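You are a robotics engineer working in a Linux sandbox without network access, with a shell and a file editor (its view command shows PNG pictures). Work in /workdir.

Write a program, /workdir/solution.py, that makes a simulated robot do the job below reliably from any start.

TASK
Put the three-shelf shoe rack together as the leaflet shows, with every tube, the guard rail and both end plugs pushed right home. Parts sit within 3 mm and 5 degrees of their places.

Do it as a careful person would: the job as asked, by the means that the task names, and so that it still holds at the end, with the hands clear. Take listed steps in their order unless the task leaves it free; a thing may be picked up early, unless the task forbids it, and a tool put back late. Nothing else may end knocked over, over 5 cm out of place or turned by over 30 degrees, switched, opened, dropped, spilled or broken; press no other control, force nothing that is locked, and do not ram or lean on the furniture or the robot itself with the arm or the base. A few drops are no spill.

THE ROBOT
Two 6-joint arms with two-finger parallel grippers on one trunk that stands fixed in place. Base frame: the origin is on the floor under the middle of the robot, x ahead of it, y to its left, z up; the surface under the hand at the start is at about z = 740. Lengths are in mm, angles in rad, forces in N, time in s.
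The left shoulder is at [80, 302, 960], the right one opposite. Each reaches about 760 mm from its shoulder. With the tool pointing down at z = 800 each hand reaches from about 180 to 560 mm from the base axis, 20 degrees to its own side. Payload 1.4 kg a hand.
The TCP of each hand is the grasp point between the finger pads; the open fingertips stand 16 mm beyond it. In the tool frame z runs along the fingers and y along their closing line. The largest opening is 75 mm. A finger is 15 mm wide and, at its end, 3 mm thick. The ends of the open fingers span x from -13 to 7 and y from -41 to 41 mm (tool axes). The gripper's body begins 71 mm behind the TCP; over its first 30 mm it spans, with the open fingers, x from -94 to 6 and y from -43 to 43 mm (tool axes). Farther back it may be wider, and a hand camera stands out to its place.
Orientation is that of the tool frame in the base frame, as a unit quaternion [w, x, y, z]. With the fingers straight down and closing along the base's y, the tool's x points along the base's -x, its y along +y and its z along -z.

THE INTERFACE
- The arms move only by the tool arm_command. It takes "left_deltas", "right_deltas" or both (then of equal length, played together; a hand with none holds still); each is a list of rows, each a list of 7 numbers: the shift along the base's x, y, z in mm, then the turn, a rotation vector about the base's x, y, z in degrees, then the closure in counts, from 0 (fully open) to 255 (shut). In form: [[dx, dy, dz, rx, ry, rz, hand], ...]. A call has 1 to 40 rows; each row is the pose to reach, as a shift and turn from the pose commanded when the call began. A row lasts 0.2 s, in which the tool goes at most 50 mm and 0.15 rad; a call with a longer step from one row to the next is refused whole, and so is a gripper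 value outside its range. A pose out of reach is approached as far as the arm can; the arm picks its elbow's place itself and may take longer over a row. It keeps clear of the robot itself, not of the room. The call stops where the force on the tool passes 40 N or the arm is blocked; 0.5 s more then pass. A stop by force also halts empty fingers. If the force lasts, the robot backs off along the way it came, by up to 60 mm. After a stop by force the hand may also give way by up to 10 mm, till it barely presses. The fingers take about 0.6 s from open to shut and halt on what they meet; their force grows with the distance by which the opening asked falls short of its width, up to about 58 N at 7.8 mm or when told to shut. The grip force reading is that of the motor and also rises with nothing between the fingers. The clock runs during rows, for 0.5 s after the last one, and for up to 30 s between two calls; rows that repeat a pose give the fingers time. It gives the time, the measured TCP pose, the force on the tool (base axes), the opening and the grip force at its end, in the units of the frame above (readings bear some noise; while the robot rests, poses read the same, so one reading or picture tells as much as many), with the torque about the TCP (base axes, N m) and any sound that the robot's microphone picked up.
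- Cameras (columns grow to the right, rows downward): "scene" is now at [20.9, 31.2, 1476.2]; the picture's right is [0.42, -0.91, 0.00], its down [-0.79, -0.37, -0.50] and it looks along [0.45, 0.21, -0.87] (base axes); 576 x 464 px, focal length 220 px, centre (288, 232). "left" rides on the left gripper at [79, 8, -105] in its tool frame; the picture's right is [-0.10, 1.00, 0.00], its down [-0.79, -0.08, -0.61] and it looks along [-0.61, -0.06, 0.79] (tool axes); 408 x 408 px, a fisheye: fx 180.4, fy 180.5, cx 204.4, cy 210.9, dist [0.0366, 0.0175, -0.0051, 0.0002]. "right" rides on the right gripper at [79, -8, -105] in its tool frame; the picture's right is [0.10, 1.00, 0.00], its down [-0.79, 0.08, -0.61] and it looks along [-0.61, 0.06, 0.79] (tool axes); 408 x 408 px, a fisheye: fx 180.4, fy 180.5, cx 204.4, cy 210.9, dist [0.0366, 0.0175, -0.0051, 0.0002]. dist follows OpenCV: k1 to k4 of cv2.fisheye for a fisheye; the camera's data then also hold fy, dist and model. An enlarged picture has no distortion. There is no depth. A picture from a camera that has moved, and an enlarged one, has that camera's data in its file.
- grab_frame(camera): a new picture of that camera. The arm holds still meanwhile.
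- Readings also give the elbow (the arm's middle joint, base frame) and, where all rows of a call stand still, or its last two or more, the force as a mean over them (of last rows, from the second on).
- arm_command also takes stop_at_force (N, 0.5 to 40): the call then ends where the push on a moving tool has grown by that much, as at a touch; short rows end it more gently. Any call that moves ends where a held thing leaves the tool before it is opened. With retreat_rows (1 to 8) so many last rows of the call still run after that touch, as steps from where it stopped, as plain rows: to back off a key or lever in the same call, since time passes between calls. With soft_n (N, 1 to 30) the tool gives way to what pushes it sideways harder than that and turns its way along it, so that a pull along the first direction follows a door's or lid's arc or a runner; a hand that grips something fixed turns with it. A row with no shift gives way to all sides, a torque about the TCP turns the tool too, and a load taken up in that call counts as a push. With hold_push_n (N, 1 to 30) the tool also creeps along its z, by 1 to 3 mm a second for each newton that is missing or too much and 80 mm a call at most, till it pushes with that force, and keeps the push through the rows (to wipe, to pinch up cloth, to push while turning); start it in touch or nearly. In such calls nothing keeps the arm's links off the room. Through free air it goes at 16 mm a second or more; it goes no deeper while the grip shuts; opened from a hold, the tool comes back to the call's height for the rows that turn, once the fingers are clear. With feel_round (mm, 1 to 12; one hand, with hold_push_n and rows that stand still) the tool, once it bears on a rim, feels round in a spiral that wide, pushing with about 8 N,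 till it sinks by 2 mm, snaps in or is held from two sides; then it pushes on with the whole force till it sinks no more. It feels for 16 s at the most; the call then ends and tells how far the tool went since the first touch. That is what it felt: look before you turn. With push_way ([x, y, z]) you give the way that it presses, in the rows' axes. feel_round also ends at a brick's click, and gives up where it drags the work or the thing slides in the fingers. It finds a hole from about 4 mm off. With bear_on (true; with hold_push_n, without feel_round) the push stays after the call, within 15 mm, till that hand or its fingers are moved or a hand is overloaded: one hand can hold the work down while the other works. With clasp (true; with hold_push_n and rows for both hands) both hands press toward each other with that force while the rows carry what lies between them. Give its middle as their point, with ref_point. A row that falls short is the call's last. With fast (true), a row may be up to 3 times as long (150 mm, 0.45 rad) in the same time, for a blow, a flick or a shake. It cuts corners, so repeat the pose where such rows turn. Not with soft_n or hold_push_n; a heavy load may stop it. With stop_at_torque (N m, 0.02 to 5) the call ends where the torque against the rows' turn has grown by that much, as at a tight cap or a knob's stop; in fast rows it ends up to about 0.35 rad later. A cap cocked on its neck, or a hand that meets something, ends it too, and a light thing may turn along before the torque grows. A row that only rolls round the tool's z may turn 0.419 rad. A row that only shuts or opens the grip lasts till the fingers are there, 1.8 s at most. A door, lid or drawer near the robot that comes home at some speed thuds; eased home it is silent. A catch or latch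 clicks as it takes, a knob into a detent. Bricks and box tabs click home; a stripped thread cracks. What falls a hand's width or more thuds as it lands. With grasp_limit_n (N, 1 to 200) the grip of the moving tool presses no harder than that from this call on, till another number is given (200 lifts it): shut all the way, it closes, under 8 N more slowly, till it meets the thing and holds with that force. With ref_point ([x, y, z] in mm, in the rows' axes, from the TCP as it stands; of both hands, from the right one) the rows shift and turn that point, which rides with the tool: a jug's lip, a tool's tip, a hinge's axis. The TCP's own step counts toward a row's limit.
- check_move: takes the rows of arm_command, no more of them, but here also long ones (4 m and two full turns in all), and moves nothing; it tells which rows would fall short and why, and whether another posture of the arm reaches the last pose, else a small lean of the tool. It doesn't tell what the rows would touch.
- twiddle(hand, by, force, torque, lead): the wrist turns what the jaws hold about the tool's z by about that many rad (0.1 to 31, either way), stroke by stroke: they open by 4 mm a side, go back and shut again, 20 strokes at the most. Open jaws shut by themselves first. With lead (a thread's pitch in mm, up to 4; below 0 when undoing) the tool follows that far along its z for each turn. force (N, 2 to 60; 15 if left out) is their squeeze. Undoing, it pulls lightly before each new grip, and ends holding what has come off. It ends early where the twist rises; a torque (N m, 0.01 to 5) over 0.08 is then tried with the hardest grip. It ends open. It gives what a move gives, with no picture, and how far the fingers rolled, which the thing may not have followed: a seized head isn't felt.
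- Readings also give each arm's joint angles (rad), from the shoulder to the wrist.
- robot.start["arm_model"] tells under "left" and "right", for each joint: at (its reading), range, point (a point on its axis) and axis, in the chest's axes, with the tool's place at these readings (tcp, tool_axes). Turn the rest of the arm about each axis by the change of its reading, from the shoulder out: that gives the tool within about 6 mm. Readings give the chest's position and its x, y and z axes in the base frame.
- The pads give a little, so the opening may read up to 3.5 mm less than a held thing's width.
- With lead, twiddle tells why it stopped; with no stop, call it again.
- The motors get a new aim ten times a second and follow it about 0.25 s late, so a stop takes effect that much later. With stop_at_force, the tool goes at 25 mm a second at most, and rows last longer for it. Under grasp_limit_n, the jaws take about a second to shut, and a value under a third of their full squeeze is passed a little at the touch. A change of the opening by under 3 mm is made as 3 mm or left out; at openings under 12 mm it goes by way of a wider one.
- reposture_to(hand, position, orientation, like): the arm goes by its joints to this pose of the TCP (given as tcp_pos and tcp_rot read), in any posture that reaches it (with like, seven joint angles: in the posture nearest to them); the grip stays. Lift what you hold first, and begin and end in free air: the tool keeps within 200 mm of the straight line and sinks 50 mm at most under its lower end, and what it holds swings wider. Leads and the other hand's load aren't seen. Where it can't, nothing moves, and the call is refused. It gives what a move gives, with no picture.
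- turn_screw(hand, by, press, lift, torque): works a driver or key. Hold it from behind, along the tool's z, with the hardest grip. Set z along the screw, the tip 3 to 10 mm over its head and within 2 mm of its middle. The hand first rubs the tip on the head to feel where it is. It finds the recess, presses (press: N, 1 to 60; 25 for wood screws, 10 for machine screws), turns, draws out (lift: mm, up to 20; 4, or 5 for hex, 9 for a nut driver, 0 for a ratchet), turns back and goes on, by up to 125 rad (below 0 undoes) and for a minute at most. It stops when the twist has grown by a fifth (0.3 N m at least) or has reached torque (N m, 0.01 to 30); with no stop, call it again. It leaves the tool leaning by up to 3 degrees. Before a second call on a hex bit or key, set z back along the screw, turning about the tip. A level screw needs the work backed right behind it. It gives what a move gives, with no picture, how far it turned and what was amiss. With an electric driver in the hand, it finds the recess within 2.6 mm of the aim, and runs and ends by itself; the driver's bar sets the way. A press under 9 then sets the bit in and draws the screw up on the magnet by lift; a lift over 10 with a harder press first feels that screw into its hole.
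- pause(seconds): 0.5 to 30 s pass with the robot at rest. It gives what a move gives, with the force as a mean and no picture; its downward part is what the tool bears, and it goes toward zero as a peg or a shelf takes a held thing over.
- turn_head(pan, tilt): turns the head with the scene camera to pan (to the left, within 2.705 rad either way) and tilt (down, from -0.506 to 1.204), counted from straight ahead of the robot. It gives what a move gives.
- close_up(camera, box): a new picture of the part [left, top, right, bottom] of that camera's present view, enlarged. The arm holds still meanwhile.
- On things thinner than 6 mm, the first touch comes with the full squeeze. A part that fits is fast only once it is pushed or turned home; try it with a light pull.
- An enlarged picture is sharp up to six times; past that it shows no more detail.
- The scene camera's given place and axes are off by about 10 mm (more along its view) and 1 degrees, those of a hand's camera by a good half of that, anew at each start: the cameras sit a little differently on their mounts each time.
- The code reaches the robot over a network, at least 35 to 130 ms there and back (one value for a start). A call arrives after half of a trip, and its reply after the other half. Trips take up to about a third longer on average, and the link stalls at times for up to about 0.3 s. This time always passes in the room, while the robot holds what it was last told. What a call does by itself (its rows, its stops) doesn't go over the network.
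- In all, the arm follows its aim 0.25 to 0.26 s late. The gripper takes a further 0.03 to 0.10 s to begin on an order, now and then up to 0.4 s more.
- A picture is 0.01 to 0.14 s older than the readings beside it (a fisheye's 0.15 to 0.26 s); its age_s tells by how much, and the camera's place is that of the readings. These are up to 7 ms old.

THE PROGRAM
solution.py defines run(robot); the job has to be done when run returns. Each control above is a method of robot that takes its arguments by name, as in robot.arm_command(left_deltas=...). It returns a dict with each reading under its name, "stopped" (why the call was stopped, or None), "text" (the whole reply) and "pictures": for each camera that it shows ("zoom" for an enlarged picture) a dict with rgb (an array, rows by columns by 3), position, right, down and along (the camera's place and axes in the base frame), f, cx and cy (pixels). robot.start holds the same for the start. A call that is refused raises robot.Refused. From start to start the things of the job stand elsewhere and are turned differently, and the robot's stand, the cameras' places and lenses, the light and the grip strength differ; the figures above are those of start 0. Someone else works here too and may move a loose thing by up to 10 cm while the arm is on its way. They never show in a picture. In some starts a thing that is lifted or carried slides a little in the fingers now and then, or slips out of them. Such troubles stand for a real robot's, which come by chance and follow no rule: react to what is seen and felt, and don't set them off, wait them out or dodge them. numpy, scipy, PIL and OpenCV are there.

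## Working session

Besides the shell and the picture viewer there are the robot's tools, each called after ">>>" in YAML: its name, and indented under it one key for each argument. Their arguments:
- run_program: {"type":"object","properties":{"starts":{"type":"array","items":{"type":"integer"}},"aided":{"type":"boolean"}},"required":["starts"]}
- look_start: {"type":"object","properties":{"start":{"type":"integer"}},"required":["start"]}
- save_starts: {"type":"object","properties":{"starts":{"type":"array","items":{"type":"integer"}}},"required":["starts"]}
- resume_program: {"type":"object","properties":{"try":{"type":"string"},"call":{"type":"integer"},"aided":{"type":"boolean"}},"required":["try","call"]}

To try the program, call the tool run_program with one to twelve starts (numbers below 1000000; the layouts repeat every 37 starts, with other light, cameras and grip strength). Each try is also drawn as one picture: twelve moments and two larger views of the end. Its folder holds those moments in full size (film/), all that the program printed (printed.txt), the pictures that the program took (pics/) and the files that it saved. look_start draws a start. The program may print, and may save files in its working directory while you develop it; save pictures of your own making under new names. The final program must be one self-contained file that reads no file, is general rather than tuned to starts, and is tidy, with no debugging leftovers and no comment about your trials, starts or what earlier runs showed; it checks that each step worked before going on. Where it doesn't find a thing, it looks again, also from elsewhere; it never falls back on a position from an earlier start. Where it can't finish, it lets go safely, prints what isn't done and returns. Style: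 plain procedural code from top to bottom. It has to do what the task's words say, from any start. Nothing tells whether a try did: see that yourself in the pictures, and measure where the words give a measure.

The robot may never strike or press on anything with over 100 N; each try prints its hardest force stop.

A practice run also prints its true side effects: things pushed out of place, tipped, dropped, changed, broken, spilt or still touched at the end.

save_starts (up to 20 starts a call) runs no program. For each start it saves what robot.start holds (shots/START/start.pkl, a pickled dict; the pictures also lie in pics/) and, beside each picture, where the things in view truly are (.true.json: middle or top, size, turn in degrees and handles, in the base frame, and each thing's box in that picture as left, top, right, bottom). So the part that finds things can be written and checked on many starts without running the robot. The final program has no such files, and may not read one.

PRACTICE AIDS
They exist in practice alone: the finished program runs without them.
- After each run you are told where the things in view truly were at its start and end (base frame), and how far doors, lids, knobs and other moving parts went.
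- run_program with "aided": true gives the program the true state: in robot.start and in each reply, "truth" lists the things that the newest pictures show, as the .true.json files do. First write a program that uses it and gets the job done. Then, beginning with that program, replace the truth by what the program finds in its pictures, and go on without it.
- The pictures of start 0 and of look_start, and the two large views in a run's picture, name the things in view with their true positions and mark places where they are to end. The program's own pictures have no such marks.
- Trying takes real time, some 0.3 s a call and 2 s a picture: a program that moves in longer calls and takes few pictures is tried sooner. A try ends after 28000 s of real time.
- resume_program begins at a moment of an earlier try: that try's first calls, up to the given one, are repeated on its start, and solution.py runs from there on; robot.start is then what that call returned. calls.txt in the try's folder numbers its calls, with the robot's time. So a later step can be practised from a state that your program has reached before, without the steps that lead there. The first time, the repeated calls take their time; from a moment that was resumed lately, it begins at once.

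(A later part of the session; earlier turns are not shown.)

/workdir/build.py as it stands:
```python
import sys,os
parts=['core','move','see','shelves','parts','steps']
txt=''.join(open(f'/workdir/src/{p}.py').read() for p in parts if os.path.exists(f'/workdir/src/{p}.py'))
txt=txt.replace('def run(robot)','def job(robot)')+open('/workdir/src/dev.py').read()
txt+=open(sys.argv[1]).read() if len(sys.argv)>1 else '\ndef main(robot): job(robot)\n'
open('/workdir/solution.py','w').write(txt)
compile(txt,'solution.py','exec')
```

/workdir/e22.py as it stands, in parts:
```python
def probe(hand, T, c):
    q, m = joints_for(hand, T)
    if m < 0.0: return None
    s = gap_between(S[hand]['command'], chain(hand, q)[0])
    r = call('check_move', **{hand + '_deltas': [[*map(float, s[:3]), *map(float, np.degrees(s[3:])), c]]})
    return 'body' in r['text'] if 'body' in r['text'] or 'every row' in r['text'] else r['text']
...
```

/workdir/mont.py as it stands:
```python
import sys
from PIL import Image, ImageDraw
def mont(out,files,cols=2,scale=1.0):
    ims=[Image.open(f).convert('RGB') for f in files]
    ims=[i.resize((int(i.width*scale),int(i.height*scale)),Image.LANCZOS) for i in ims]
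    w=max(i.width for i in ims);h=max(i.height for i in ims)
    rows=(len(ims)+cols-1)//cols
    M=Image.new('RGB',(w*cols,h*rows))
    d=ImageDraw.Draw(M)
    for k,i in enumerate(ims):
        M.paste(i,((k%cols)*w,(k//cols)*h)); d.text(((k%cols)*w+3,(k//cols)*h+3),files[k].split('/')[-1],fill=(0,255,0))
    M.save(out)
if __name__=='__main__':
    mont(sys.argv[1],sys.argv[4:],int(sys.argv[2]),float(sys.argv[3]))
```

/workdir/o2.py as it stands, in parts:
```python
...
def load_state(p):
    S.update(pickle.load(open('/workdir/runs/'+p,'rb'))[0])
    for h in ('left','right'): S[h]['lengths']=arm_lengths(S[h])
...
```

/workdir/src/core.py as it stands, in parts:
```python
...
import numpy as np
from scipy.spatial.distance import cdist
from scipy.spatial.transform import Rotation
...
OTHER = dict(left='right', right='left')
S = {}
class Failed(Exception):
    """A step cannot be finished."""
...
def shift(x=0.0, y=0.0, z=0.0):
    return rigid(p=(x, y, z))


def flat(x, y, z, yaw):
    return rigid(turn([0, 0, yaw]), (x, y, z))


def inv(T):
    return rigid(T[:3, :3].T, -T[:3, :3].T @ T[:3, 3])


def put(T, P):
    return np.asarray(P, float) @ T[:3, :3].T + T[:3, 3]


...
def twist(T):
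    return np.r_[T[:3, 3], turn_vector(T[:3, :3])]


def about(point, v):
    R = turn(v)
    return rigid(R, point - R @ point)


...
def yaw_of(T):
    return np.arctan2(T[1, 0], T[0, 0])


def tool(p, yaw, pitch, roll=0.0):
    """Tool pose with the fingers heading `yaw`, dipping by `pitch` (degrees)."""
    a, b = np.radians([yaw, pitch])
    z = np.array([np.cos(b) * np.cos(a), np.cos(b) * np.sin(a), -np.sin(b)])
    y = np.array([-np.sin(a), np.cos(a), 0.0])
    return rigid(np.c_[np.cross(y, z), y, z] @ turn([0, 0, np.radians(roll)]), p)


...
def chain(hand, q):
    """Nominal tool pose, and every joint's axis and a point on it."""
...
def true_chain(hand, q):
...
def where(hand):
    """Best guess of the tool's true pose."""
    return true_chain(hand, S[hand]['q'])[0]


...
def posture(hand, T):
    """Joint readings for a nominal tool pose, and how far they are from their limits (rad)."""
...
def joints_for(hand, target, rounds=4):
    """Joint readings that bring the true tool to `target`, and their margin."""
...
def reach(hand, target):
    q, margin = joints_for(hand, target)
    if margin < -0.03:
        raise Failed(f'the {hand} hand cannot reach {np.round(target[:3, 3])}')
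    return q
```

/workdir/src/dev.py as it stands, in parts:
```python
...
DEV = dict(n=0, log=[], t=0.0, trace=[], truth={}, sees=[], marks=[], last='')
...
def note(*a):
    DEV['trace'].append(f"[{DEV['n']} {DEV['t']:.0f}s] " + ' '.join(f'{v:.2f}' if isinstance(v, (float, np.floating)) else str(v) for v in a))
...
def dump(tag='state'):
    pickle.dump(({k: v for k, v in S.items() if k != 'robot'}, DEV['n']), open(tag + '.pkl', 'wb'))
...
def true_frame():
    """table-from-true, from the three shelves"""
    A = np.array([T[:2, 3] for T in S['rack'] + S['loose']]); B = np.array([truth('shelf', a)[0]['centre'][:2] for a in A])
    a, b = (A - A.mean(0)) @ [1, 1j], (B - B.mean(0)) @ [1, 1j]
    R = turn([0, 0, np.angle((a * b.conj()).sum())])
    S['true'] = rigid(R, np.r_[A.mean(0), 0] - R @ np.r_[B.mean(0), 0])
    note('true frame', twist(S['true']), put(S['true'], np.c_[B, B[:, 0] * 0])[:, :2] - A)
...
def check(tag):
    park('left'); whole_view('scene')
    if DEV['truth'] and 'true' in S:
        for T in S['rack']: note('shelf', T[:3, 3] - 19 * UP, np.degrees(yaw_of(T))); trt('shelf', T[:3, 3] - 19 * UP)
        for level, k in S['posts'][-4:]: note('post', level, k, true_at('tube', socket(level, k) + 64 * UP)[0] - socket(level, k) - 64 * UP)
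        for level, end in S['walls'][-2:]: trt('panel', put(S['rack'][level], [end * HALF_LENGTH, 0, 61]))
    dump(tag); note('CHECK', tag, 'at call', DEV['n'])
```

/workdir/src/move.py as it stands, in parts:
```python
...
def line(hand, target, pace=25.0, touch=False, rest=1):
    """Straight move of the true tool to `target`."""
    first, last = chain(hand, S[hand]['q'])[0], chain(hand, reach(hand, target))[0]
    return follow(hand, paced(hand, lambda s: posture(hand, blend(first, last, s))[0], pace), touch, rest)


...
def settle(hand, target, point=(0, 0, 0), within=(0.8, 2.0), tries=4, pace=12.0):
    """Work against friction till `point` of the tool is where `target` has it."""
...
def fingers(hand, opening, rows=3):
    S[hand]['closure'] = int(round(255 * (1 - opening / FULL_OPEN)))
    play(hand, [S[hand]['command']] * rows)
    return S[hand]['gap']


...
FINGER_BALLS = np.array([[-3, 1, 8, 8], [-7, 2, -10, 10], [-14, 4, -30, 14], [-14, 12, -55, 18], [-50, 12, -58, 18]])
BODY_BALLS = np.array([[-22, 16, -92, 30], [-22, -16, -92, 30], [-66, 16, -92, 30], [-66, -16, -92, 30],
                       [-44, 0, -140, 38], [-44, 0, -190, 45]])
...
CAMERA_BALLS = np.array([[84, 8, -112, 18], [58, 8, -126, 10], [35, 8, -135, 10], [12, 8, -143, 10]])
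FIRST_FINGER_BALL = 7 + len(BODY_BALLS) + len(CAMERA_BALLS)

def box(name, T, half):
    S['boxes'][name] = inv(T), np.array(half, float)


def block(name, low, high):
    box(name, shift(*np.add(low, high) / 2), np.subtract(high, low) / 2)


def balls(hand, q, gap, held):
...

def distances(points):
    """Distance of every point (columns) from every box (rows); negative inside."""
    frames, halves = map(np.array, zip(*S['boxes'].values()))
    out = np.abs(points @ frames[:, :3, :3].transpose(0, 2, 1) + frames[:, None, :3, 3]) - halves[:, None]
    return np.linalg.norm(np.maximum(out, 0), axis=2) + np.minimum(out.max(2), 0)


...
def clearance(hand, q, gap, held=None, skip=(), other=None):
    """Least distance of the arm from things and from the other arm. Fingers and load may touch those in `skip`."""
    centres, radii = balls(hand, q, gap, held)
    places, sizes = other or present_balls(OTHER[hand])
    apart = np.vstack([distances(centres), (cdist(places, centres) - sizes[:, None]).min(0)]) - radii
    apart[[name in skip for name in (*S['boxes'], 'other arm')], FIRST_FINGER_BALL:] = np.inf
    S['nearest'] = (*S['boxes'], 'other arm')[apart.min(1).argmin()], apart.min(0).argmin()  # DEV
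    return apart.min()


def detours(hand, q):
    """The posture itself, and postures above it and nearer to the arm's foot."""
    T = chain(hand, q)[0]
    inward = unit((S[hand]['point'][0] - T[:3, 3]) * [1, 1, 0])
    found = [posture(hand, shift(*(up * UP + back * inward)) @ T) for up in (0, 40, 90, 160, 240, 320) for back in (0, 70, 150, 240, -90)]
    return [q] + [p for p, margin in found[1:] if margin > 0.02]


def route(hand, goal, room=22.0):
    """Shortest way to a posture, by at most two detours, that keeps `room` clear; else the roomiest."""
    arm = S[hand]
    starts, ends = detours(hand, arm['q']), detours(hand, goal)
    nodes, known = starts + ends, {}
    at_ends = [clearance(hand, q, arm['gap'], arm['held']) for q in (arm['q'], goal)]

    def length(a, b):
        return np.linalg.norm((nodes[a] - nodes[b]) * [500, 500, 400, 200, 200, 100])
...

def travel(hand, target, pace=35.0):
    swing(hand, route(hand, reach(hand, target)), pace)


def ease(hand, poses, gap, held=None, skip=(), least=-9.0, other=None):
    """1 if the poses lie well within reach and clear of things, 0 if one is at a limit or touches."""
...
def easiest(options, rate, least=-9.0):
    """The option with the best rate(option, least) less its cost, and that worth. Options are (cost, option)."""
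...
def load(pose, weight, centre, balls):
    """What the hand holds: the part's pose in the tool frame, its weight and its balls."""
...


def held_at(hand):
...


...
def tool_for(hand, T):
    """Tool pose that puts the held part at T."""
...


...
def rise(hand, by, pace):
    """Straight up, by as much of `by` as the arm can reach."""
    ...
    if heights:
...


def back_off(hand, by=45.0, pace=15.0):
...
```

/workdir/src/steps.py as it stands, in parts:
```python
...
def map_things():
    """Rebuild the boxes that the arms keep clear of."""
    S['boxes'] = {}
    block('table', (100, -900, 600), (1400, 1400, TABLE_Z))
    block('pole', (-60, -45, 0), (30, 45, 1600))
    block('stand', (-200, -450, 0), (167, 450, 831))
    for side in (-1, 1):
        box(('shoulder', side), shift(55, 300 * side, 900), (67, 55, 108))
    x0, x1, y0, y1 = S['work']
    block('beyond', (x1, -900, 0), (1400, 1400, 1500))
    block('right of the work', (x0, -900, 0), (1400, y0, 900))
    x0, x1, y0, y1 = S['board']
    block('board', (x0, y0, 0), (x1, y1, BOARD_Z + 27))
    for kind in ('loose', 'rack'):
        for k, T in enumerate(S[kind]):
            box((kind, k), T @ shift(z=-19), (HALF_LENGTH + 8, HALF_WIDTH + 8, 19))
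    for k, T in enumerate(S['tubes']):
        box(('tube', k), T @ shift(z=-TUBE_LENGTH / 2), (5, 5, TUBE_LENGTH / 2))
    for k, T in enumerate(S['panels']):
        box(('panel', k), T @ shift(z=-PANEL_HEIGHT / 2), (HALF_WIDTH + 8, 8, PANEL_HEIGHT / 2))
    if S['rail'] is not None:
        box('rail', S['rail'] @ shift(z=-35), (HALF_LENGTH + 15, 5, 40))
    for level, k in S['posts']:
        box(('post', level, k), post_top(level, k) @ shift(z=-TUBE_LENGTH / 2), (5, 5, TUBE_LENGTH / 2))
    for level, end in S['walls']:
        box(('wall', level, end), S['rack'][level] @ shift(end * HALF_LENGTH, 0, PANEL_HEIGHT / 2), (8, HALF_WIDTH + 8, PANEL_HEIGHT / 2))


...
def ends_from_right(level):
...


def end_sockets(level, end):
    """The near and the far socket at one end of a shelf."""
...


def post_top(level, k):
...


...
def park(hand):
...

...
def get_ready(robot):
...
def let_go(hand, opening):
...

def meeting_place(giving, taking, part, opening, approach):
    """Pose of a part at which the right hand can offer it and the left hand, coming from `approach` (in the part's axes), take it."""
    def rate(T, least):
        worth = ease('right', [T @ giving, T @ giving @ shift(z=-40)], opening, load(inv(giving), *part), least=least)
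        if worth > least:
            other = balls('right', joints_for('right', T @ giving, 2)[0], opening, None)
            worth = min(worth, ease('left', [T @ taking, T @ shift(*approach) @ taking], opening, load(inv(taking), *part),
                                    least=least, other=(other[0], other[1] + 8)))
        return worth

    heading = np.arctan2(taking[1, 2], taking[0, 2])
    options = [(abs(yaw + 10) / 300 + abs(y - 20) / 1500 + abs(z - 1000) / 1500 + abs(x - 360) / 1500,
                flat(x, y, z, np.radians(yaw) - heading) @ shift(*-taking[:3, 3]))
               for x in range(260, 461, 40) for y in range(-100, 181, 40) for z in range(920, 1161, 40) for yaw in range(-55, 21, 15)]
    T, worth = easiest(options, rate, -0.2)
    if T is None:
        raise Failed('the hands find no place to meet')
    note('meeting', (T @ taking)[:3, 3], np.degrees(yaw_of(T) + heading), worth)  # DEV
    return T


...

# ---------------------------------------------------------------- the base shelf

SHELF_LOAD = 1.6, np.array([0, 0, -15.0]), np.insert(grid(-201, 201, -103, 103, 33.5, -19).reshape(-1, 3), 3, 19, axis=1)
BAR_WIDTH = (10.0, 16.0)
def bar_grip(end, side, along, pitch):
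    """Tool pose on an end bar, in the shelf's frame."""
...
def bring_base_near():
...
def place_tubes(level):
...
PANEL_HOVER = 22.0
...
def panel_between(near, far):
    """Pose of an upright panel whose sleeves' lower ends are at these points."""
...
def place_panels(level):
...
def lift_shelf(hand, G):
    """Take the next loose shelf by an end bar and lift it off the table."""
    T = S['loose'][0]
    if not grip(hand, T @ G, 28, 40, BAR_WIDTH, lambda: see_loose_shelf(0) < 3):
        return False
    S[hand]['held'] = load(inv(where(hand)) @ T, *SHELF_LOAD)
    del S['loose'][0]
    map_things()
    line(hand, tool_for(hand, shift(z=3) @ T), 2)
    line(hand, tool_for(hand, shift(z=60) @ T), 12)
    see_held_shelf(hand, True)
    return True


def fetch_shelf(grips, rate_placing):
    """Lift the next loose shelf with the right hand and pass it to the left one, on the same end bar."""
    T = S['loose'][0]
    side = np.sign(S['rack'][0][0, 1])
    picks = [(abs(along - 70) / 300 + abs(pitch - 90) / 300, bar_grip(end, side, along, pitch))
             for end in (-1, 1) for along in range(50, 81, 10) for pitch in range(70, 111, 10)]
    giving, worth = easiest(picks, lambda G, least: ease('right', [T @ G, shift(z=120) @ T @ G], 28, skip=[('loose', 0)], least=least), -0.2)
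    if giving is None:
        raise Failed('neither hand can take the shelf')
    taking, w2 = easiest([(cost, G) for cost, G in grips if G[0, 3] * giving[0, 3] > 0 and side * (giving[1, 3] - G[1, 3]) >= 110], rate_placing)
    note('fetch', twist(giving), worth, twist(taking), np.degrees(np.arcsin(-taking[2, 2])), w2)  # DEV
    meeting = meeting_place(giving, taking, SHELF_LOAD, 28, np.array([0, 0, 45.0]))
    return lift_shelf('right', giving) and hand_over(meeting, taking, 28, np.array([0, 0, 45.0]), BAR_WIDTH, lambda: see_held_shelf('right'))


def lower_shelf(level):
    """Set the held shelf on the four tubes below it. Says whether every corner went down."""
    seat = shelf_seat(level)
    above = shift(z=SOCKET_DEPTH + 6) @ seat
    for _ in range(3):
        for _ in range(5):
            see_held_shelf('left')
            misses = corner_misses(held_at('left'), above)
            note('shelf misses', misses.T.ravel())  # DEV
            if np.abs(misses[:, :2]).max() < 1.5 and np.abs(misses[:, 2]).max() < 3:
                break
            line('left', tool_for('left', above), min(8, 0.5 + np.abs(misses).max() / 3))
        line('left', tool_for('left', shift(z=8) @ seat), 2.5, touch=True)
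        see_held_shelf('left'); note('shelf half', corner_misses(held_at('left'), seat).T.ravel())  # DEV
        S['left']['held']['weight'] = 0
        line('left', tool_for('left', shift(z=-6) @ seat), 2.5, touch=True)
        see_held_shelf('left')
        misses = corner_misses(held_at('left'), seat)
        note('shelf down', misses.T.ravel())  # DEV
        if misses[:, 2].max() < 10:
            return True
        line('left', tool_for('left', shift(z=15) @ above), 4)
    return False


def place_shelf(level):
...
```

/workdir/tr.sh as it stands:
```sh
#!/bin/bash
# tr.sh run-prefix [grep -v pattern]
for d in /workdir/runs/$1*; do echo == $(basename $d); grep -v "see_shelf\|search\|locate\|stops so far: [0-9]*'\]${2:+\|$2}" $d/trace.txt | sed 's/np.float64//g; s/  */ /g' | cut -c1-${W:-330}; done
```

```bash
cd /workdir && ./tr.sh 036
```

```text
== 036_start8
[70 87s] 75 0 0 771 90 (216, 'nominal', array([224.69, 4.36, 774.48]), '')
[78 87s] 75 0 130 828 60 (206, 'nominal', array([214.34, 133.91, 832.06]), '')
[86 87s] 75 0 130 838 60 (201, 'nominal', array([209.45, 133.72, 842.08]), '')
[94 87s] 75 0 130 850 60 (196, 'nominal', array([204.59, 133.49, 854.1 ]), '')
[102 87s] 75 0 130 870 60 (192, 'nominal', array([201.05, 133.12, 874.08]), '')
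[111 94s] 75 255 0 771 90 (216, 'nominal', array([224.69, 4.36, 774.48]), '')
[119 94s] 75 255 130 828 60 (206, 'nominal', array([214.34, 133.91, 832.06]), '')
[127 94s] 75 255 130 838 60 (201, 'nominal', array([209.45, 133.72, 842.08]), '')
[135 94s] 75 255 130 850 60 (196, 'nominal', array([204.59, 133.49, 854.1 ]), '')
[143 94s] 75 255 130 870 60 (192, 'nominal', array([201.05, 133.12, 874.08]), '')
[152 101s] 14 207 0 771 90 (195, 'nominal', array([203.54, 4.34, 774.57]), '')
[160 101s] 14 207 130 828 60 (176, 'nominal', array([184.47, 133.85, 832.37]), '')
[168 101s] 14 207 130 838 60 (171, 'nominal', array([179.6 , 133.66, 842.39]), '')
[176 101s] 14 207 130 850 60 (166, 'nominal', array([174.74, 133.43, 854.41]), '')
[184 101s] 14 207 130 870 60 (161, 'nominal', array([169.98, 133.06, 874.41]), '')
[192 101s] lean 15 0 771 90 (175, 'nominal', array([183.43, 3.95, 774.25]), '')
[200 101s] lean 15 130 828 70 (168, 'nominal', array([175.52, 133.78, 832.38]), '')
[208 101s] lean 15 130 835 70 (168, 'nominal', array([175.59, 133.66, 839.36]), '')
[216 101s] lean 30 0 771 90 (159, 'nominal', array([166.91, 3.58, 774.12]), '')
[224 101s] lean 30 130 828 70 (171, 'nominal', array([178.82, 133.8 , 831.84]), '')
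[232 101s] lean 30 130 835 70 (170, 'nominal', array([177.63, 133.67, 838.83]), '')
[240 101s] lean 45 0 771 90 (158, 'nominal', array([165.3 , 3.28, 774.31]), '')
[248 101s] lean 45 130 828 70 (174, 'nominal', array([180.74, 133.76, 831.58]), '')
[256 101s] lean 45 130 835 70 (174, 'nominal', array([180.79, 133.63, 838.57]), '')
[267 125s] left 400 (184, 'nominal', array([185.04, 399.2 , 828.31]), '')
[275 125s] left 440 (181, 'nominal', array([182.17, 438.9 , 828.19]), '')
[283 125s] left 480 (101, 'nominal', array([101.05, 477.62, 828.65]), '')
[291 125s] left 520 (101, 'nominal', array([101.1 , 517.59, 828.51]), '')
[299 125s] left 560 (101, 'nominal', array([101.17, 557.6 , 828.44]), '')
[307 125s] plug 270 60 -70 (215, 'nominal', array([223.95, 270.13, 781.31]), '')
[315 125s] plug 270 60 0 (308, 'nominal', array([315.03, 271.45, 782.48]), '')
[323 125s] plug 270 75 -40 (195, 'nominal', array([204.31, 271.02, 782.54]), '')
[331 125s] plug 190 60 -70 (215, 'nominal', array([226.07, 189.1 , 782.19]), '')
[339 125s] plug 190 45 -70 (254, 'nominal', array([264.26, 189.27, 781.11]), '')
[347 125s] plug 190 75 -40 (224, 'nominal', array([234.35, 189.89, 782.75]), '')
[355 125s] plug 190 90 -40 (202, 'nominal', array([213.26, 189.74, 782.67]), '')
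```

```bash
cd /workdir && python3 - <<'EOF'
def sub(f,a,b,n=1):
    s=open(f).read(); assert s.count(a)>=1,(f,a); open(f,'w').write(s.replace(a,b) if n==0 else s.replace(a,b,n))
st='src/steps.py'
s=open(st).read()
i=s.index("def meeting_place"); j=s.index("# ---------------------------------------------------------------- the base shelf")
s=s[:i]+'''def meeting_place(giver, giving, taking, part, opening, approach):
    """Pose of a part at which one hand can offer it and the other take it, coming from the pose `approach`."""
    taker = OTHER[giver]

    def rate(T, least):
        worth = ease(giver, [T @ giving, T @ giving @ shift(z=-40)], opening, load(inv(giving), *part), ['other arm'], least, NOTHING)
        if worth > least:
            other = balls(giver, joints_for(giver, T @ giving, 2)[0], opening, None)
            worth = min(worth, ease(taker, [T @ taking, T @ approach], opening, least=least, other=other))
        return worth

    left = taking if taker == 'left' else giving
    heading = np.arctan2(left[1, 2], left[0, 2])
    options = [(abs(yaw + 10) / 300 + abs(y + 20) / 1500 + abs(z - 1000) / 1500 + abs(x - 320) / 1500,
                flat(x, y, z, np.radians(yaw) - heading) @ shift(*-left[:3, 3]))
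               for x in range(240, 441, 40) for y in range(-140, 221, 40) for z in range(940, 1141, 40) for yaw in range(-55, 21, 15)]
    T, worth = easiest(options, rate, -0.2)
    if T is None:
        raise Failed('the hands find no place to meet')
    note('meeting', (T @ taking)[:3, 3], np.degrees(yaw_of(T) + heading), worth)  # DEV
    return T


def hand_over(giver, meeting, taking, opening, approach, width, see):
    """Pass what one hand holds to the other, which comes from `approach` and grips at `taking` (poses in the part's frame)."""
    taker = OTHER[giver]
    travel(giver, tool_for(giver, meeting), 22)
    fingers(taker, opening, 2)
    for _ in range(3):
        see(giver)
        T = held_at(giver)
        travel(taker, T @ approach)
        settle(taker, T @ approach, within=(1.2, 2))
        line(taker, T @ taking, 8, touch=True)
        e = settle(taker, T @ taking, within=(1.0, 1.2), tries=2)
        note('taking', e)  # DEV
        if width[0] < fingers(taker, 0) < width[1]:
            S[taker]['held'] = load(inv(where(taker)) @ T, *S[giver]['held']['own'])
            let_go(giver, opening)
            back_off(giver, 40, 12)
            park(giver)
            return True
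        fingers(taker, opening)
        line(taker, T @ approach, 12)
        park(taker)
    raise Failed(f'the {taker} hand does not get hold of the part')


'''+s[j:]
i=s.index("def fetch_shelf"); j=s.index("def lower_shelf")
s=s[:i]+'''def fetch_shelf(grips, rate_placing):
    """Lift the next loose shelf with the right hand and pass it to the left one, on the same end bar."""
    T, side = S['loose'][0], np.sign(S['rack'][0][0, 1])
    picks = [(abs(pitch - 80) / 300, bar_grip(end, side, 78, pitch)) for end in (-1, 1) for pitch in (75, 80, 85)]
    giving, worth = easiest(picks, lambda G, least: ease('right', [T @ G, shift(z=120) @ T @ G], 28, skip=[('loose', 0)], least=least), -0.2)
    if giving is None:
        raise Failed('neither hand can take the shelf')
    taking, w2 = easiest([(cost, G) for cost, G in grips if G[0, 3] * giving[0, 3] > 0 and side * G[1, 3] <= -60], rate_placing)
    note('fetch', twist(giving), worth, twist(taking), np.degrees(np.arcsin(-taking[2, 2])), w2)  # DEV
    approach = shift(y=-10 * side, z=35) @ taking
    meeting = meeting_place('right', giving, taking, SHELF_LOAD, 28, approach)
    return lift_shelf('right', giving) and hand_over('right', meeting, taking, 28, approach, BAR_WIDTH, see_held_shelf)


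'''+s[j:]
s=s.replace("block('stand', (-200, -450, 0), (167, 450, 831))","block('stand', (-200, -465, 0), (170, 465, 822))")
open(st,'w').write(s)
sub('src/move.py',"FIRST_FINGER_BALL =","NOTHING = np.zeros((1, 3)), np.zeros(1)\nFIRST_FINGER_BALL =")
EOF
python3 tmp/f5.py
cat > e23.py <<'EOF'
def main(robot):
    get_ready(robot); true_frame(); dump('ready'); note('CHECK ready', DEV['n'])
    bring_base_near(); check('base')
    place_tubes(0); check('tubes0')
    place_panels(0); check('panels0')
    for _ in range(3):
        try:
            place_shelf(1); break
        except Lost:
            note('LOST'); S['loose'].insert(0, S['last shelf']); map_things(); fingers('left', 28); rise('left', 60, 15)
    check('shelf1')
    place_tubes(1); check('tubes1')
    place_panels(1); check('panels1')
    place_shelf(2); check('shelf2')
EOF
sed -i "s/^    del S\['loose'\]\[0\]/    S['last shelf'] = S['loose'].pop(0)/" src/steps.py; python3 build.py e23.py
```

```text
layout
0
0.7
[0 0s] fetch [-211.4    78.     -7.     -2.08    2.08    0.27] 0.87 [-211.4   -60.     -7.     -1.58    1.58    0.91] 30.00 0.89
[0 0s] meeting [280. -60. 980.] -10.00 0.93
layout
-50
1.6
[0 0s] fetch [-211.4    78.     -7.     -2.08    2.08    0.27] 0.87 [-211.4   -60.     -7.     -1.64    1.64    0.86] 35.00 0.91
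[0 0s] meeting [280. -60. 980.] -10.00 0.81
layout
-100
1.7
[0 0s] fetch [-211.4    78.     -7.     -2.08    2.08    0.27] 0.87 [-211.4   -60.     -7.     -1.64    1.64    0.86] 35.00 0.91
[0 0s] meeting [280. -60. 980.] -10.00 0.81
neither hand can take the shelf
layout
-150
0.8
```

>>> run_program:
  starts: [7,1]
  aided: true

```text
start 7: the program ran to its end; ended at 651 s after 383 calls; force stops 0; side effects: rack panel is still touched; picture: runs/037_start7/film.png
truly, at the start (base frame, mm): printed rack shelf middle [645.0, 340.0, 759.0], turned -90.0 degrees; printed rack shelf middle [550.0, 750.0, 759.0], turned 0.0 degrees; printed rack shelf middle [550.0, -70.0, 759.0], turned 0.0 degrees; upright rack tube middle [409.0, 294.0, 833.0], turned -90.0 degrees; upright rack tube middle [409.0, 243.0, 833.0], turned -90.0 degrees; upright rack tube middle [409.0, 191.0, 833.0], turned -90.0 degrees; upright rack tube middle [409.0, 138.0, 833.0], turned -90.0 degrees; upright rack tube middle [465.0, 294.0, 833.0], turned -90.0 degrees; upright rack tube middle [465.0, 242.0, 833.0], turned -90.0 degrees; upright rack tube middle [465.0, 191.0, 833.0], turned -90.0 degrees; upright rack tube middle [465.0, 138.0, 833.0], turned -90.0 degrees; stiff rack panel middle [359.0, 465.0, 812.0], turned -90.0 degrees; stiff rack panel middle [396.0, 465.0, 812.0], turned -90.0 degrees; stiff rack panel middle [433.0, 465.0, 812.0], turned -90.0 degrees; stiff rack panel middle [470.0, 465.0, 812.0], turned -90.0 degrees; rack end plug middle [359.0, 260.0, 766.0], turned -90.0 degrees
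truly, at the end (base frame, mm): printed rack shelf middle [628.0, 303.0, 759.0], turned -89.0 degrees; printed rack shelf middle [628.0, 303.0, 926.0], turned -89.0 degrees; printed rack shelf middle [550.0, -70.0, 759.0], turned 0.0 degrees; upright rack tube middle [516.0, 91.0, 1009.0], turned -98.0 degrees; upright rack tube middle [744.0, 93.0, 1009.0], turned -140.0 degrees; upright rack tube middle [512.0, 514.0, 842.0], turned -2.0 degrees; upright rack tube middle [512.0, 514.0, 1009.0], turned -61.0 degrees; upright rack tube middle [740.0, 516.0, 1009.0], turned -111.0 degrees; stiff rack panel middle [627.0, 515.0, 839.0], turned -179.0 degrees; stiff rack panel middle [397.0, 465.0, 964.0], turned -90.0 degrees; stiff rack panel middle [630.0, 92.0, 1006.0], turned -179.0 degrees; stiff rack panel middle [630.0, 91.0, 839.0], turned -179.0 degrees; bent guard rail middle [321.0, 340.0, 792.0], turned -90.0 degrees; rack parts board middle [395.0, 340.0, 759.0], turned -90.0 degrees; small red t-shirt middle [521.0, -315.0, 776.0], its own corners (two of the hem, then the upper outer ends) [[525.0, -394.0, 745.0], [517.0, -322.0, 745.0], [619.0, -266.0, 745.0], [444.0, -370.0, 745.0]], the middle of its top edge [544.0, -231.0, 749.0], 20% lying open; washing basket middle [530.0, -318.0, 785.0], turned 0.0 degrees
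ne 1744, in place_panels
    if place_panel(level, end):
       ~~~~~~~~~~~^^^^^^^^^^^^
  File "solution.py", line 1729, in place_panel
    travel('left', tool_for('left', shift(z=PANEL_HOVER) @ panel_between(near, far)))
    ~~~~~~^^^^^^^^^^^^^^^^^^^^^^^^^^^^^^^^^^^^^^^^^^^^^^^^^^^^^^^^^^^^^^^^^^^^^^^^^^^
  File "solution.py", line 476, in travel
    swing(hand, route(hand, reach(hand, target)), pace)
                ~~~~~^^^^^^^^^^^^^^^^^^^^^^^^^^^
  File "solution.py", line 470, in route
    raise Failed(f'the {hand} arm finds no free way')
<run_path>.Failed: the left arm finds no free way

start 1: the program ran to its end; ended at 594 s after 378 calls; force stops 0; side effects: rack panel is still touched; picture: runs/037_start1/film.png
truly, at the start (base frame, mm): printed rack shelf middle [595.0, 340.0, 759.0], turned -90.0 degrees; printed rack shelf middle [500.0, 750.0, 759.0], turned 0.0 degrees; printed rack shelf middle [500.0, -70.0, 759.0], turned 0.0 degrees; upright rack tube middle [359.0, 294.0, 833.0], turned -90.0 degrees; upright rack tube middle [359.0, 243.0, 833.0], turned -90.0 degrees; upright rack tube middle [359.0, 191.0, 833.0], turned -90.0 degrees; upright rack tube middle [359.0, 138.0, 833.0], turned -90.0 degrees; upright rack tube middle [415.0, 294.0, 833.0], turned -90.0 degrees; upright rack tube middle [415.0, 242.0, 833.0], turned -90.0 degrees; upright rack tube middle [415.0, 191.0, 833.0], turned -90.0 degrees; upright rack tube middle [415.0, 138.0, 833.0], turned -90.0 degrees; stiff rack panel middle [309.0, 465.0, 812.0], turned -90.0 degrees; stiff rack panel middle [346.0, 465.0, 812.0], turned -90.0 degrees; stiff rack panel middle [383.0, 465.0, 812.0], turned -90.0 degrees; stiff rack panel middle [420.0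, 465.0, 812.0], turned -90.0 degrees; rack end plug middle [309.0, 260.0, 766.0], turned -90.0 degrees
truly, at the end (base frame, mm): printed rack shelf middle [571.0, 290.0, 759.0], turned -91.0 degrees; printed rack shelf middle [572.0, 289.0, 926.0], turned -91.0 degrees; printed rack shelf middle [500.0, -70.0, 759.0], turned 0.0 degrees; upright rack tube middle [454.0, 80.0, 1009.0], turned -99.0 degrees; upright rack tube middle [683.0, 76.0, 1009.0], turned -113.0 degrees; upright rack tube middle [461.0, 503.0, 842.0], turned 3.0 degrees; upright rack tube middle [689.0, 499.0, 1009.0], turned -52.0 degrees; upright rack tube middle [461.0, 503.0, 1009.0], turned -65.0 degrees; stiff rack panel middle [576.0, 501.0, 839.0], turned 179.0 degrees; stiff rack panel middle [344.0, 468.0, 965.0], turned -89.0 degrees; stiff rack panel middle [569.0, 78.0, 1006.0], turned 179.0 degrees; stiff rack panel middle [568.0, 78.0, 839.0], turned 179.0 degrees; bent guard rail middle [271.0, 340.0, 792.0], turned -90.0 degrees; rack parts board middle [345.0, 340.0, 759.0], turned -90.0 degrees; small red t-shirt middle [471.0, -315.0, 776.0], its own corners (two of the hem, then the upper outer ends) [[475.0, -394.0, 745.0], [467.0, -322.0, 745.0], [569.0, -266.0, 745.0], [394.0, -370.0, 745.0]], the middle of its top edge [494.0, -231.0, 749.0], 20% lying open; washing basket middle [480.0, -318.0, 785.0], turned 0.0 degrees
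ne 1744, in place_panels
    if place_panel(level, end):
       ~~~~~~~~~~~^^^^^^^^^^^^
  File "solution.py", line 1729, in place_panel
    travel('left', tool_for('left', shift(z=PANEL_HOVER) @ panel_between(near, far)))
    ~~~~~~^^^^^^^^^^^^^^^^^^^^^^^^^^^^^^^^^^^^^^^^^^^^^^^^^^^^^^^^^^^^^^^^^^^^^^^^^^^
  File "solution.py", line 476, in travel
    swing(hand, route(hand, reach(hand, target)), pace)
                ~~~~~^^^^^^^^^^^^^^^^^^^^^^^^^^^
  File "solution.py", line 470, in route
    raise Failed(f'the {hand} arm finds no free way')
<run_path>.Failed: the left arm finds no free way
```

```bash
cd /workdir && W=230 ./tr.sh 037_start1 'there\|TRUE\|File\|\^\|tube left\|insert\|deeper' | tail -62; grep "CHECK\|  ! \|LOST\|tight\|missed" runs/037_start7/trace.txt | cut -c1-200
```

```text
[216 328s] post 0 1 [ 0.39 -0.4 0. ]
[216 328s] post 0 0 [0.54 1.12 0. ]
[216 328s] CHECK panels0 at call 216
[218 328s] shelf grip [-211.4 -10. -7. -1.87 1.87 0.59] 55.00 0.90
[228 344s] held shelf [ 1.63 0.07 -2.27 -0.08 0.1 -0.05]
[231 356s] held shelf [-2.6 1.14 1.77 0.08 0.14 0.34]
[231 356s] shelf misses [-1.89 -1.89 0.26 0.26 -0.65 0.51 -0.65 0.52 27.14 26.4 25.6 24.87]
[233 358s] held shelf [ 0.52 0.06 -0.49 -0.07 0. -0.06]
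[233 358s] shelf misses [ 0.78 0.78 1. 1. -0.03 0.09 -0.03 0.09 0.48 0.52 0.39 0.43]
[235 361s] held shelf [ 0.4 0.5 -0.02 0.06 -0. 0.04]
[235 361s] shelf half [ 0.25 0.25 0.64 0.64 -0.27 -0.07 -0.28 -0.07 6.65 5.88 7.06 6.29]
[237 364s] held shelf [ 0.32 0.09 1.14 -0.21 -0.22 0.03]
[237 364s] shelf down [-1.2 -1.2 -1.18 -1.18 -0.25 -0.24 -0.25 -0.24 -0.62 -0.37 -0.21 0.04]
[240 368s] shelf sits [-0.46 -0.46 -0.95 -0.95 -0.08 -0.35 -0.08 -0.34 -0.18 -0.44 -0. -0.26]
[242 373s] shelf [562.18 301.67 759. ] -90.12
[242 373s] shelf [562.18 301.67 926. ] -90.12
[242 373s] post 0 3 [-0.84 -0.57 0. ]
[242 373s] post 0 2 [-0.67 -0.66 0. ]
[242 373s] post 0 1 [-0.43 -0.29 0. ]
[242 373s] post 0 0 [-0.27 -0.39 0. ]
[242 373s] CHECK shelf1 at call 242
[242 373s] plan tube 1 3 (45, 20) 0.75
[250 384s] tubes [1.29 1.29 1.27 1.24 0.93 0.92]
[250 384s] panels [2.12 1.98 0.31]
[250 384s] plan tube 1 3 (45, 20) 0.75
[264 407s] tube sight 0.79 [2.81 1.03 0. ]|left sides 2.0 s11|left end 3.5 s1|scene sides 2.0 s3|scene end 3.2 s2 turn [0.07 1.48 0.02] moved [-3.97 9. -0.32] sd [1.2 0.5 0.9]
[274 423s] plan tube 1 2 (32, 50) 1.00
[288 444s] tube sight 0.83 [1.7 1.16 0. ]|left sides 2.0 s1|left end 3.6 s1|scene sides 1.9 s0|scene end 2.8 s0 turn [ 0.66 1.82 -0. ] moved [-6.62 3.01 -0.28] sd [0.9 0.2 1.1]
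[298 460s] plan tube 1 1 (32, 15) 0.32
[310 482s] tube sight 0.86 [ 0.58 -0.25 0. ]|left sides 2.4 s4|left end 2.9 s1|scene sides 1.4 s8|scene end 2.2 s0 turn [0.43 1.89 0.06] moved [-8.67 -3.38 -0.65] sd [1. 0.4 0.7]
[317 494s] plan tube 1 0 (32, 45) 0.56
[331 519s] tube sight 0.84 [ 0.75 -1. 0. ]|left sides 1.7 s1|left end 3.1 s3|scene sides 1.3 s2|scene end 2.2 s0 turn [0.47 1.08 0.04] moved [-5.76 -1.15 -1.58] sd [0.8 0.3 0.8]
[340 534s] shelf [562.9 301.93 759. ] -90.15
[340 534s] shelf [562.9 301.93 926. ] -90.15
[340 534s] post 1 3 [-0.44 -0.74 0. ]
[340 534s] post 1 2 [-0.29 0.03 0. ]
[340 534s] post 1 1 [ 0.72 -0.45 0. ]
[340 534s] post 1 0 [ 0.88 -0.68 0. ]
[340 534s] CHECK tubes1 at call 340
[342 534s] post scene mouth 1.00 s0 turn [0. 0. 0.] moved [-0.06 0. -0. ] sd [0.4 0.3 0. ]
[343 534s] post scene mouth 1.00 s0 turn [0. 0. 0.] moved [-0.67 0.43 -0. ] sd [0.5 0.3 0. ]
[343 534s] plan panel 0 30.00 -15.00 [-117.24 0.84 -11.12] 0.44
[344 534s] standing scene mouth 0.87 s0|scene mouth 0.73 s2|scene sides 2.0 s1 turn [-0.04 0.04 0.01] moved [-0.08 0.14 -0.15] sd [0.4 0.4 0.5]
[354 556s] panel sight 1.00 [0.44 1.46 0. ]|left sides 1.7 s4|left end 4.1 s0|scene mouth 0.66 s4|scene sides 2.1 s5|scene end 3.2 s0 turn [0.26 0.82 0.85] moved [ 1.53 -0.54 1.63] sd [1.1 0.2 0.9] moved [ 1.44 2.83 -1.67] sd [1.1
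[359 562s] panel above [-0.32 0.06 -0.32] [ 0.45 -0.1 13.31]
[360 564s] panel down 6 [-0.67 -0.32 -5.83] [-0.16 -0.44 0.68]
[361 566s] panel down 25 [ -0.24 0.21 -25.86] [ 0.36 0.12 -25.51]
[363 570s] panel seated [[ 2.22 -1.03 0.73]
 [ 2.21 -0.82 2.84]]
[368 578s] post scene mouth 1.00 s0 turn [0. 0. 0.] moved [-1.35 -0.17 -0. ] sd [0.4 0.4 0. ]
[369 578s] post scene mouth 1.00 s0 turn [0. 0. 0.] moved [-1.26 -0.04 -0. ] sd [0.5 0.4 0. ]
[369 578s] plan panel 0 25.00 -11.00 [-116.55 0.48 -11.84] 0.73
[370 578s] standing scene mouth 0.81 s0|scene mouth 0.74 s1|scene sides 2.1 s2 turn [-0.15 0.03 -0.32] moved [ 0.25 -0.42 -0.12] sd [0.4 0.3 0.5]
[378 594s] Traceback (most recent call last):
 try: main(robot)
 place_panels(1); check('panels1')
 if place_panel(level, end):
 travel('left', tool_for('left', shift(z=PANEL_HOVER) @ panel_between(near, far)))
 swing(hand, route(hand, reach(hand, target)), pace)
 raise Failed(f'the {hand} arm finds no free way')
<run_path>.Failed: the left arm finds no free way

[18 20s]   missed by right [ 1.28 -1.56  3.76] [ 0.3  -0.04  0.21]
[44 60s]   missed by left [1.57 1.45 5.41] [-0.36 -0.62  0.1 ]
[47 65s]   missed by left [ 0.13 -1.24 -3.89] [ 0.05  0.41 -0.44]
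[61 86s] CHECK ready 61
[73 108s]   missed by left [ 0.95 -0.83  4.2 ] [-0.29 -0.51 -0.09]
[80 122s] CHECK base at call 80
[96 150s]   missed by left [2.29 1.73 4.18] [ 0.11 -0.61  0.19]
[144 230s]   missed by left [-0.49 -1.   -5.31] [-0.19  0.15 -0.14]
[145 232s]   missed by left [0.19 0.32 4.69] [ 0.11 -0.16  0.01]
[176 285s] CHECK tubes0 at call 176
[215 350s]   tight route 16.02 [np.float64(34.79538851985944), np.float64(21.943963879436257)]
[227 376s] CHECK panels0 at call 227
[254 425s] CHECK shelf1 at call 254
[344 584s] CHECK tubes1 at call 344
```

```bash
cd /workdir && ls runs/*/probe.pkl; cat > tmp/f7.py <<'EOF'
exec(open('/workdir/o2.py').read())
load_state('031_start8/ready.pkl');map_things()
for h in ('left','right'): S[h]['x'][:]=0
D=[]
for T,q,t in pickle.load(open('runs/035_start8/probe.pkl','rb')): D.append((*balls('right',q,75,None),'body' in t))
def boxd(c,r,lo,hi):
    out=np.maximum(lo-c,c-hi); return (np.linalg.norm(np.maximum(out,0),axis=1)+np.minimum(out.max(1),0)-r).min()
E=[]
for y,z,p,x,lean,g in [(4,774.5,90,224.7,0,75),(134,832,60,214.3,0,75),(134,842,60,209.5,0,75),(134,854,60,204.6,0,75),(134,874,60,201,0,75),(4,774.5,90,203.5,0,14),(134,832,60,184.5,0,14),(134,842,60,179.6,0,14),(134,854,60,174.7,0,14),(134,874,60,170,0,14),
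   (4,774,90,183.4,15,14),(134,832,70,175.5,15,14),(134,839,70,175.6,15,14),(4,774,90,167,30,14),(134,832,70,178.8,30,14),(134,839,70,177.6,30,14),(4,774,90,165.3,45,14),(134,832,70,180.7,45,14)]:
    T=about(np.array([x,y,z]),[0,np.radians(lean),0])@tool([x,y,z],90,p); E.append(balls('right',posture('right',T)[0],g,None))
best=[]
for X in range(140,180,2):
  for Z in range(800,900,4):
    lo,hi=np.array([-200,-465,0]),np.array([X,465,Z])
    e=np.array([boxd(c,r,lo,hi) for c,r in E]); best.append((np.abs(e).mean(),X,Z,e))
for m,X,Z,e in sorted(best,key=lambda b:b[0])[:3]:
    lo,hi=np.array([-200,-465,0]),np.array([X,465,Z]); d=np.array([boxd(c,r,lo,hi) for c,r,h in D]);h=np.array([k[2] for k in D])
    print(X,Z,e.round(0),'hit max',d[h].max().round(1),'free min',d[~h].min().round(1))
EOF
python3 tmp/f7.py
```

```text
runs/033_start7/probe.pkl
runs/035_start8/probe.pkl
160 860 [ -3.  -0.   0.  -2.   1.  -2.   0.   1.  -2.   1.   1.  -2.  -2. -12.   1.  -0. -14.   3.] hit max 3.6 free min -2.6
158 864 [ -1.   1.   1.  -2.  -2.  -0.   2.   1.  -2.  -2.   3.   0.   0. -10.   3.   2. -12.   5.] hit max 5.6 free min -1.1
158 860 [ -1.   2.   2.  -1.   2.   0.   2.   3.  -0.   2.   3.   0.   0. -10.   3.   2. -12.   5.] hit max 5.6 free min -0.6
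```

```bash
cd /workdir && python3 - <<'EOF'
def sub(f,a,b,n=1):
    s=open(f).read(); assert s.count(a)>=1,(f,a); open(f,'w').write(s.replace(a,b) if n==0 else s.replace(a,b,n))
m='src/move.py'; st='src/steps.py'
sub(st,'''    block('pole', (-60, -45, 0), (30, 45, 1600))
    block('stand', (-200, -465, 0), (170, 465, 822))
    for side in (-1, 1):
        box(('shoulder', side), shift(55, 300 * side, 900), (67, 55, 108))
''','''    block('pole', (-60, -45, 0), (30, 45, 1600))
''')
sub(m,"NOTHING =","OWN_BODY = dict(plate=(inv(shift(0, 0, 430)), np.array([161, 465, 430])),\n                left=(inv(shift(55, 300, 900)), np.array([67, 55, 108])),\n                right=(inv(shift(55, -300, 900)), np.array([67, 55, 108])))\nNOTHING =")
sub(m,'''def distances(points):
    """Distance of every point (columns) from every box (rows); negative inside."""
    frames, halves = map(np.array, zip(*S['boxes'].values()))''','''def distances(points, boxes=None):
    """Distance of every point (columns) from every box (rows); negative inside."""
    frames, halves = map(np.array, zip(*(boxes or S['boxes']).values()))''')
sub(m,'''    S['nearest'] = (*S['boxes'], 'other arm')[apart.min(1).argmin()], apart.min(0).argmin()  # DEV
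    return apart.min()
''','''    S['nearest'] = (*S['boxes'], 'other arm')[apart.min(1).argmin()], apart.min(0).argmin()  # DEV
    as_read = centres + put(chain(hand, q)[0], BODY_BALLS[0, :3]) - centres[7]
    own = (distances(as_read, OWN_BODY) - radii)[:, :FIRST_FINGER_BALL + 2 * len(FINGER_BALLS)]
    if 2 * own.min() < apart.min(): S['nearest'] = 'own', own.min(0).argmin()  # DEV
    return min(apart.min(), 2 * own.min())
''')
s=open(m).read()
i=s.index("def route("); j=s.index("def travel(")
s=s[:i]+'''def strays(hand, start, goal, count):
    """Postures scattered round the straight way between two others."""
    chance, found = np.random.default_rng(count), []
    for _ in range(8 * count):
        q = start + chance.uniform(-0.1, 1.1) * (goal - start) + chance.normal(size=6) * chance.uniform(0.05, 0.35)
        again, margin = posture(hand, chain(hand, q)[0])
        if len(found) < count and margin > 0.02 and np.abs(again - q).max() < 0.05:
            found.append(q)
    return found


def route(hand, goal, room=22.0):
    """Short way to a posture that keeps `room` clear, or as nearly so as can be found."""
    arm = S[hand]
    ends = [arm['q'], goal]

    def free(q):
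        return clearance(hand, q, arm['gap'], arm['held'])

    at_ends = [free(q) for q in ends]

    def shortfall(q):
        return min(room, *[c - 1 + 0.12 * np.linalg.norm((q - end) * 400) for c, end in zip(at_ends, ends)]) - free(q)

    def leg_shortfall(a, b, steps):
        worst = 1.0
        for s in sorted(np.linspace(0, 1, steps)[1:-1], key=lambda s: (2.5 * s + 0.25) % 0.5):
            worst = max(worst, shortfall(a + s * (b - a)))
            if worst > room - 6:
                return np.inf
        return worst - 1

    nodes, checked = list(ends), {}
    for more in (lambda: [], lambda: detours(hand, ends[0]) + detours(hand, goal), lambda: strays(hand, *ends, 120)):
        nodes += [q for q in more() if shortfall(q) < 4]
        lengths = cdist(*[np.array(nodes) * [500, 500, 400, 200, 200, 100]] * 2)
        cost = lengths + 60
        for (a, b), worst in checked.items():
            cost[a, b] = cost[b, a] = cost[a, b] + 60 * worst
        for _ in range(900):
            total, before = dijkstra(cost, indices=1, return_predecessors=True)
            way = [0]
            while np.isfinite(total[0]) and way[-1] != 1:
                way.append(before[way[-1]])
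            legs = [tuple(sorted(leg)) for leg in zip(way, way[1:])]
            unknown = [leg for leg in sorted(legs) if leg not in checked]
            if not unknown:
                break
            a, b = unknown[0]
            checked[a, b] = leg_shortfall(nodes[a], nodes[b], int(lengths[a, b] / 22) + 3)
            cost[a, b] = cost[b, a] = cost[a, b] + 60 * checked[a, b]
        if legs and not unknown and (len(nodes) > 90 or sum(checked[leg] for leg in legs) < 2):
            break
    if not legs or unknown:
        raise Failed(f'the {hand} arm finds no free way')
    if len(legs) > 3 or sum(checked[leg] for leg in legs) > 2: note('  tight route', [round(checked[leg]) for leg in legs], len(nodes), len(checked), round(total[0]), np.array(at_ends))  # DEV
    return [nodes[k] for k in way[1:]]


'''+s[j:]
s=s.replace('"""The posture itself, and postures above it and nearer to the arm\'s foot."""','"""Postures above this one, and nearer to the arm\'s foot or farther from it."""').replace("return [q] + [p for p, margin in found[1:] if margin > 0.02]","return [p for p, margin in found[1:] if margin > 0.02]")
open(m,'w').write(s)
sub('src/core.py',"from scipy.spatial.distance","from scipy.sparse.csgraph import dijkstra\nfrom scipy.spatial.distance")
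EOF
cat > tmp/f8.py <<'EOF'
exec(open('/workdir/o2.py').read())
import time
for r in ('037_start1','037_start7'):
    load_state(r+'/end.pkl'); map_things(); DEV['trace']=[]
    ks=end_sockets(1,ends_from_right(1)[1]); near,far=[post_top(1,k)[:3,3] for k in ks]
    t=time.time(); goal=reach('left',tool_for('left', shift(z=PANEL_HOVER) @ panel_between(near, far)))
    w=route('left',goal); print(time.time()-t,DEV['trace'])
    for q in [S['left']['q']]+w: T=true_chain('left',q)[0]; print(T[:3,3],np.degrees(twist(T@S['left']['held']['pose'])[3:]),np.degrees(q))
EOF
python3 tmp/f8.py; python3 tmp/f5.py
```

```text
0.7846598625183105 []
[ 334.76  355.94 1011.8 ] [ 0.56 -0.3  90.51] [ 17.68   4.91 106.12  83.5  154.94 105.02]
[ 295.56  549.89 1231.3 ] [28.85 19.67 13.36] [-45.24   2.11  51.08  80.87  74.71 -52.55]
[ 447.51  513.83 1222.86] [ 0.  -0.  -0.1] [-39.44  19.28  42.88  65.03  45.77 -28.38]
0.6189734935760498 []
[ 398.04  337.86 1012.72] [-0.03 -0.84 88.91] [ 17.57  12.59  98.87  81.07 160.79 108.  ]
[ 365.86  556.45 1238.54] [28.64 17.65 18.51] [-43.47   4.79  51.04  66.55  76.25 -45.07]
[ 514.23  504.88 1224.19] [0.   0.   0.37] [-37.66  21.95  42.84  50.7   47.31 -20.9 ]
layout
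0
0.7
[0 0s] fetch [-211.4    78.     -7.     -2.08    2.08    0.27] 0.87 [-211.4   -60.     -7.     -1.58    1.58    0.91] 30.00 0.89
[0 0s] meeting [280. -60. 980.] -10.00 0.93
layout
-50
1.7
[0 0s] fetch [-211.4    78.     -7.     -2.08    2.08    0.27] 0.87 [-211.4   -60.     -7.     -1.64    1.64    0.86] 35.00 0.91
[0 0s] meeting [280. -60. 980.] -10.00 0.81
layout
-100
1.8
[0 0s] fetch [-211.4    78.     -7.     -2.08    2.08    0.27] 0.87 [-211.4   -60.     -7.     -1.64    1.64    0.86] 35.00 0.91
[0 0s] meeting [280. -60. 980.] -10.00 0.81
neither hand can take the shelf
layout
-150
0.8
```

```bash
cd /workdir && python3 mont.py tmp/a.png 4 0.6 runs/034_start7/a.png runs/034_start7/b.png runs/034_start7/c.png runs/034_start7/d.png; cat runs/034_start7/trace.txt | cut -c1-700
```

```text
[265 425s] [{'name': 'rack end plug', 'centre': [359.0, 180.0, 766.0], 'size': [16.0, 16.0, 25.0], 'yaw': -90.0, 'tilt': 0, 'foot_top_z': [753.0, 778.0]}] [{'name': 'bent guard rail', 'centre': [321.0, 340.0, 792.0], 'size': [436.0, 10.0, 82.0], 'yaw': -90.0, 'tilt': 2, 'foot_top_z': [751.0, 833.0]}]
```

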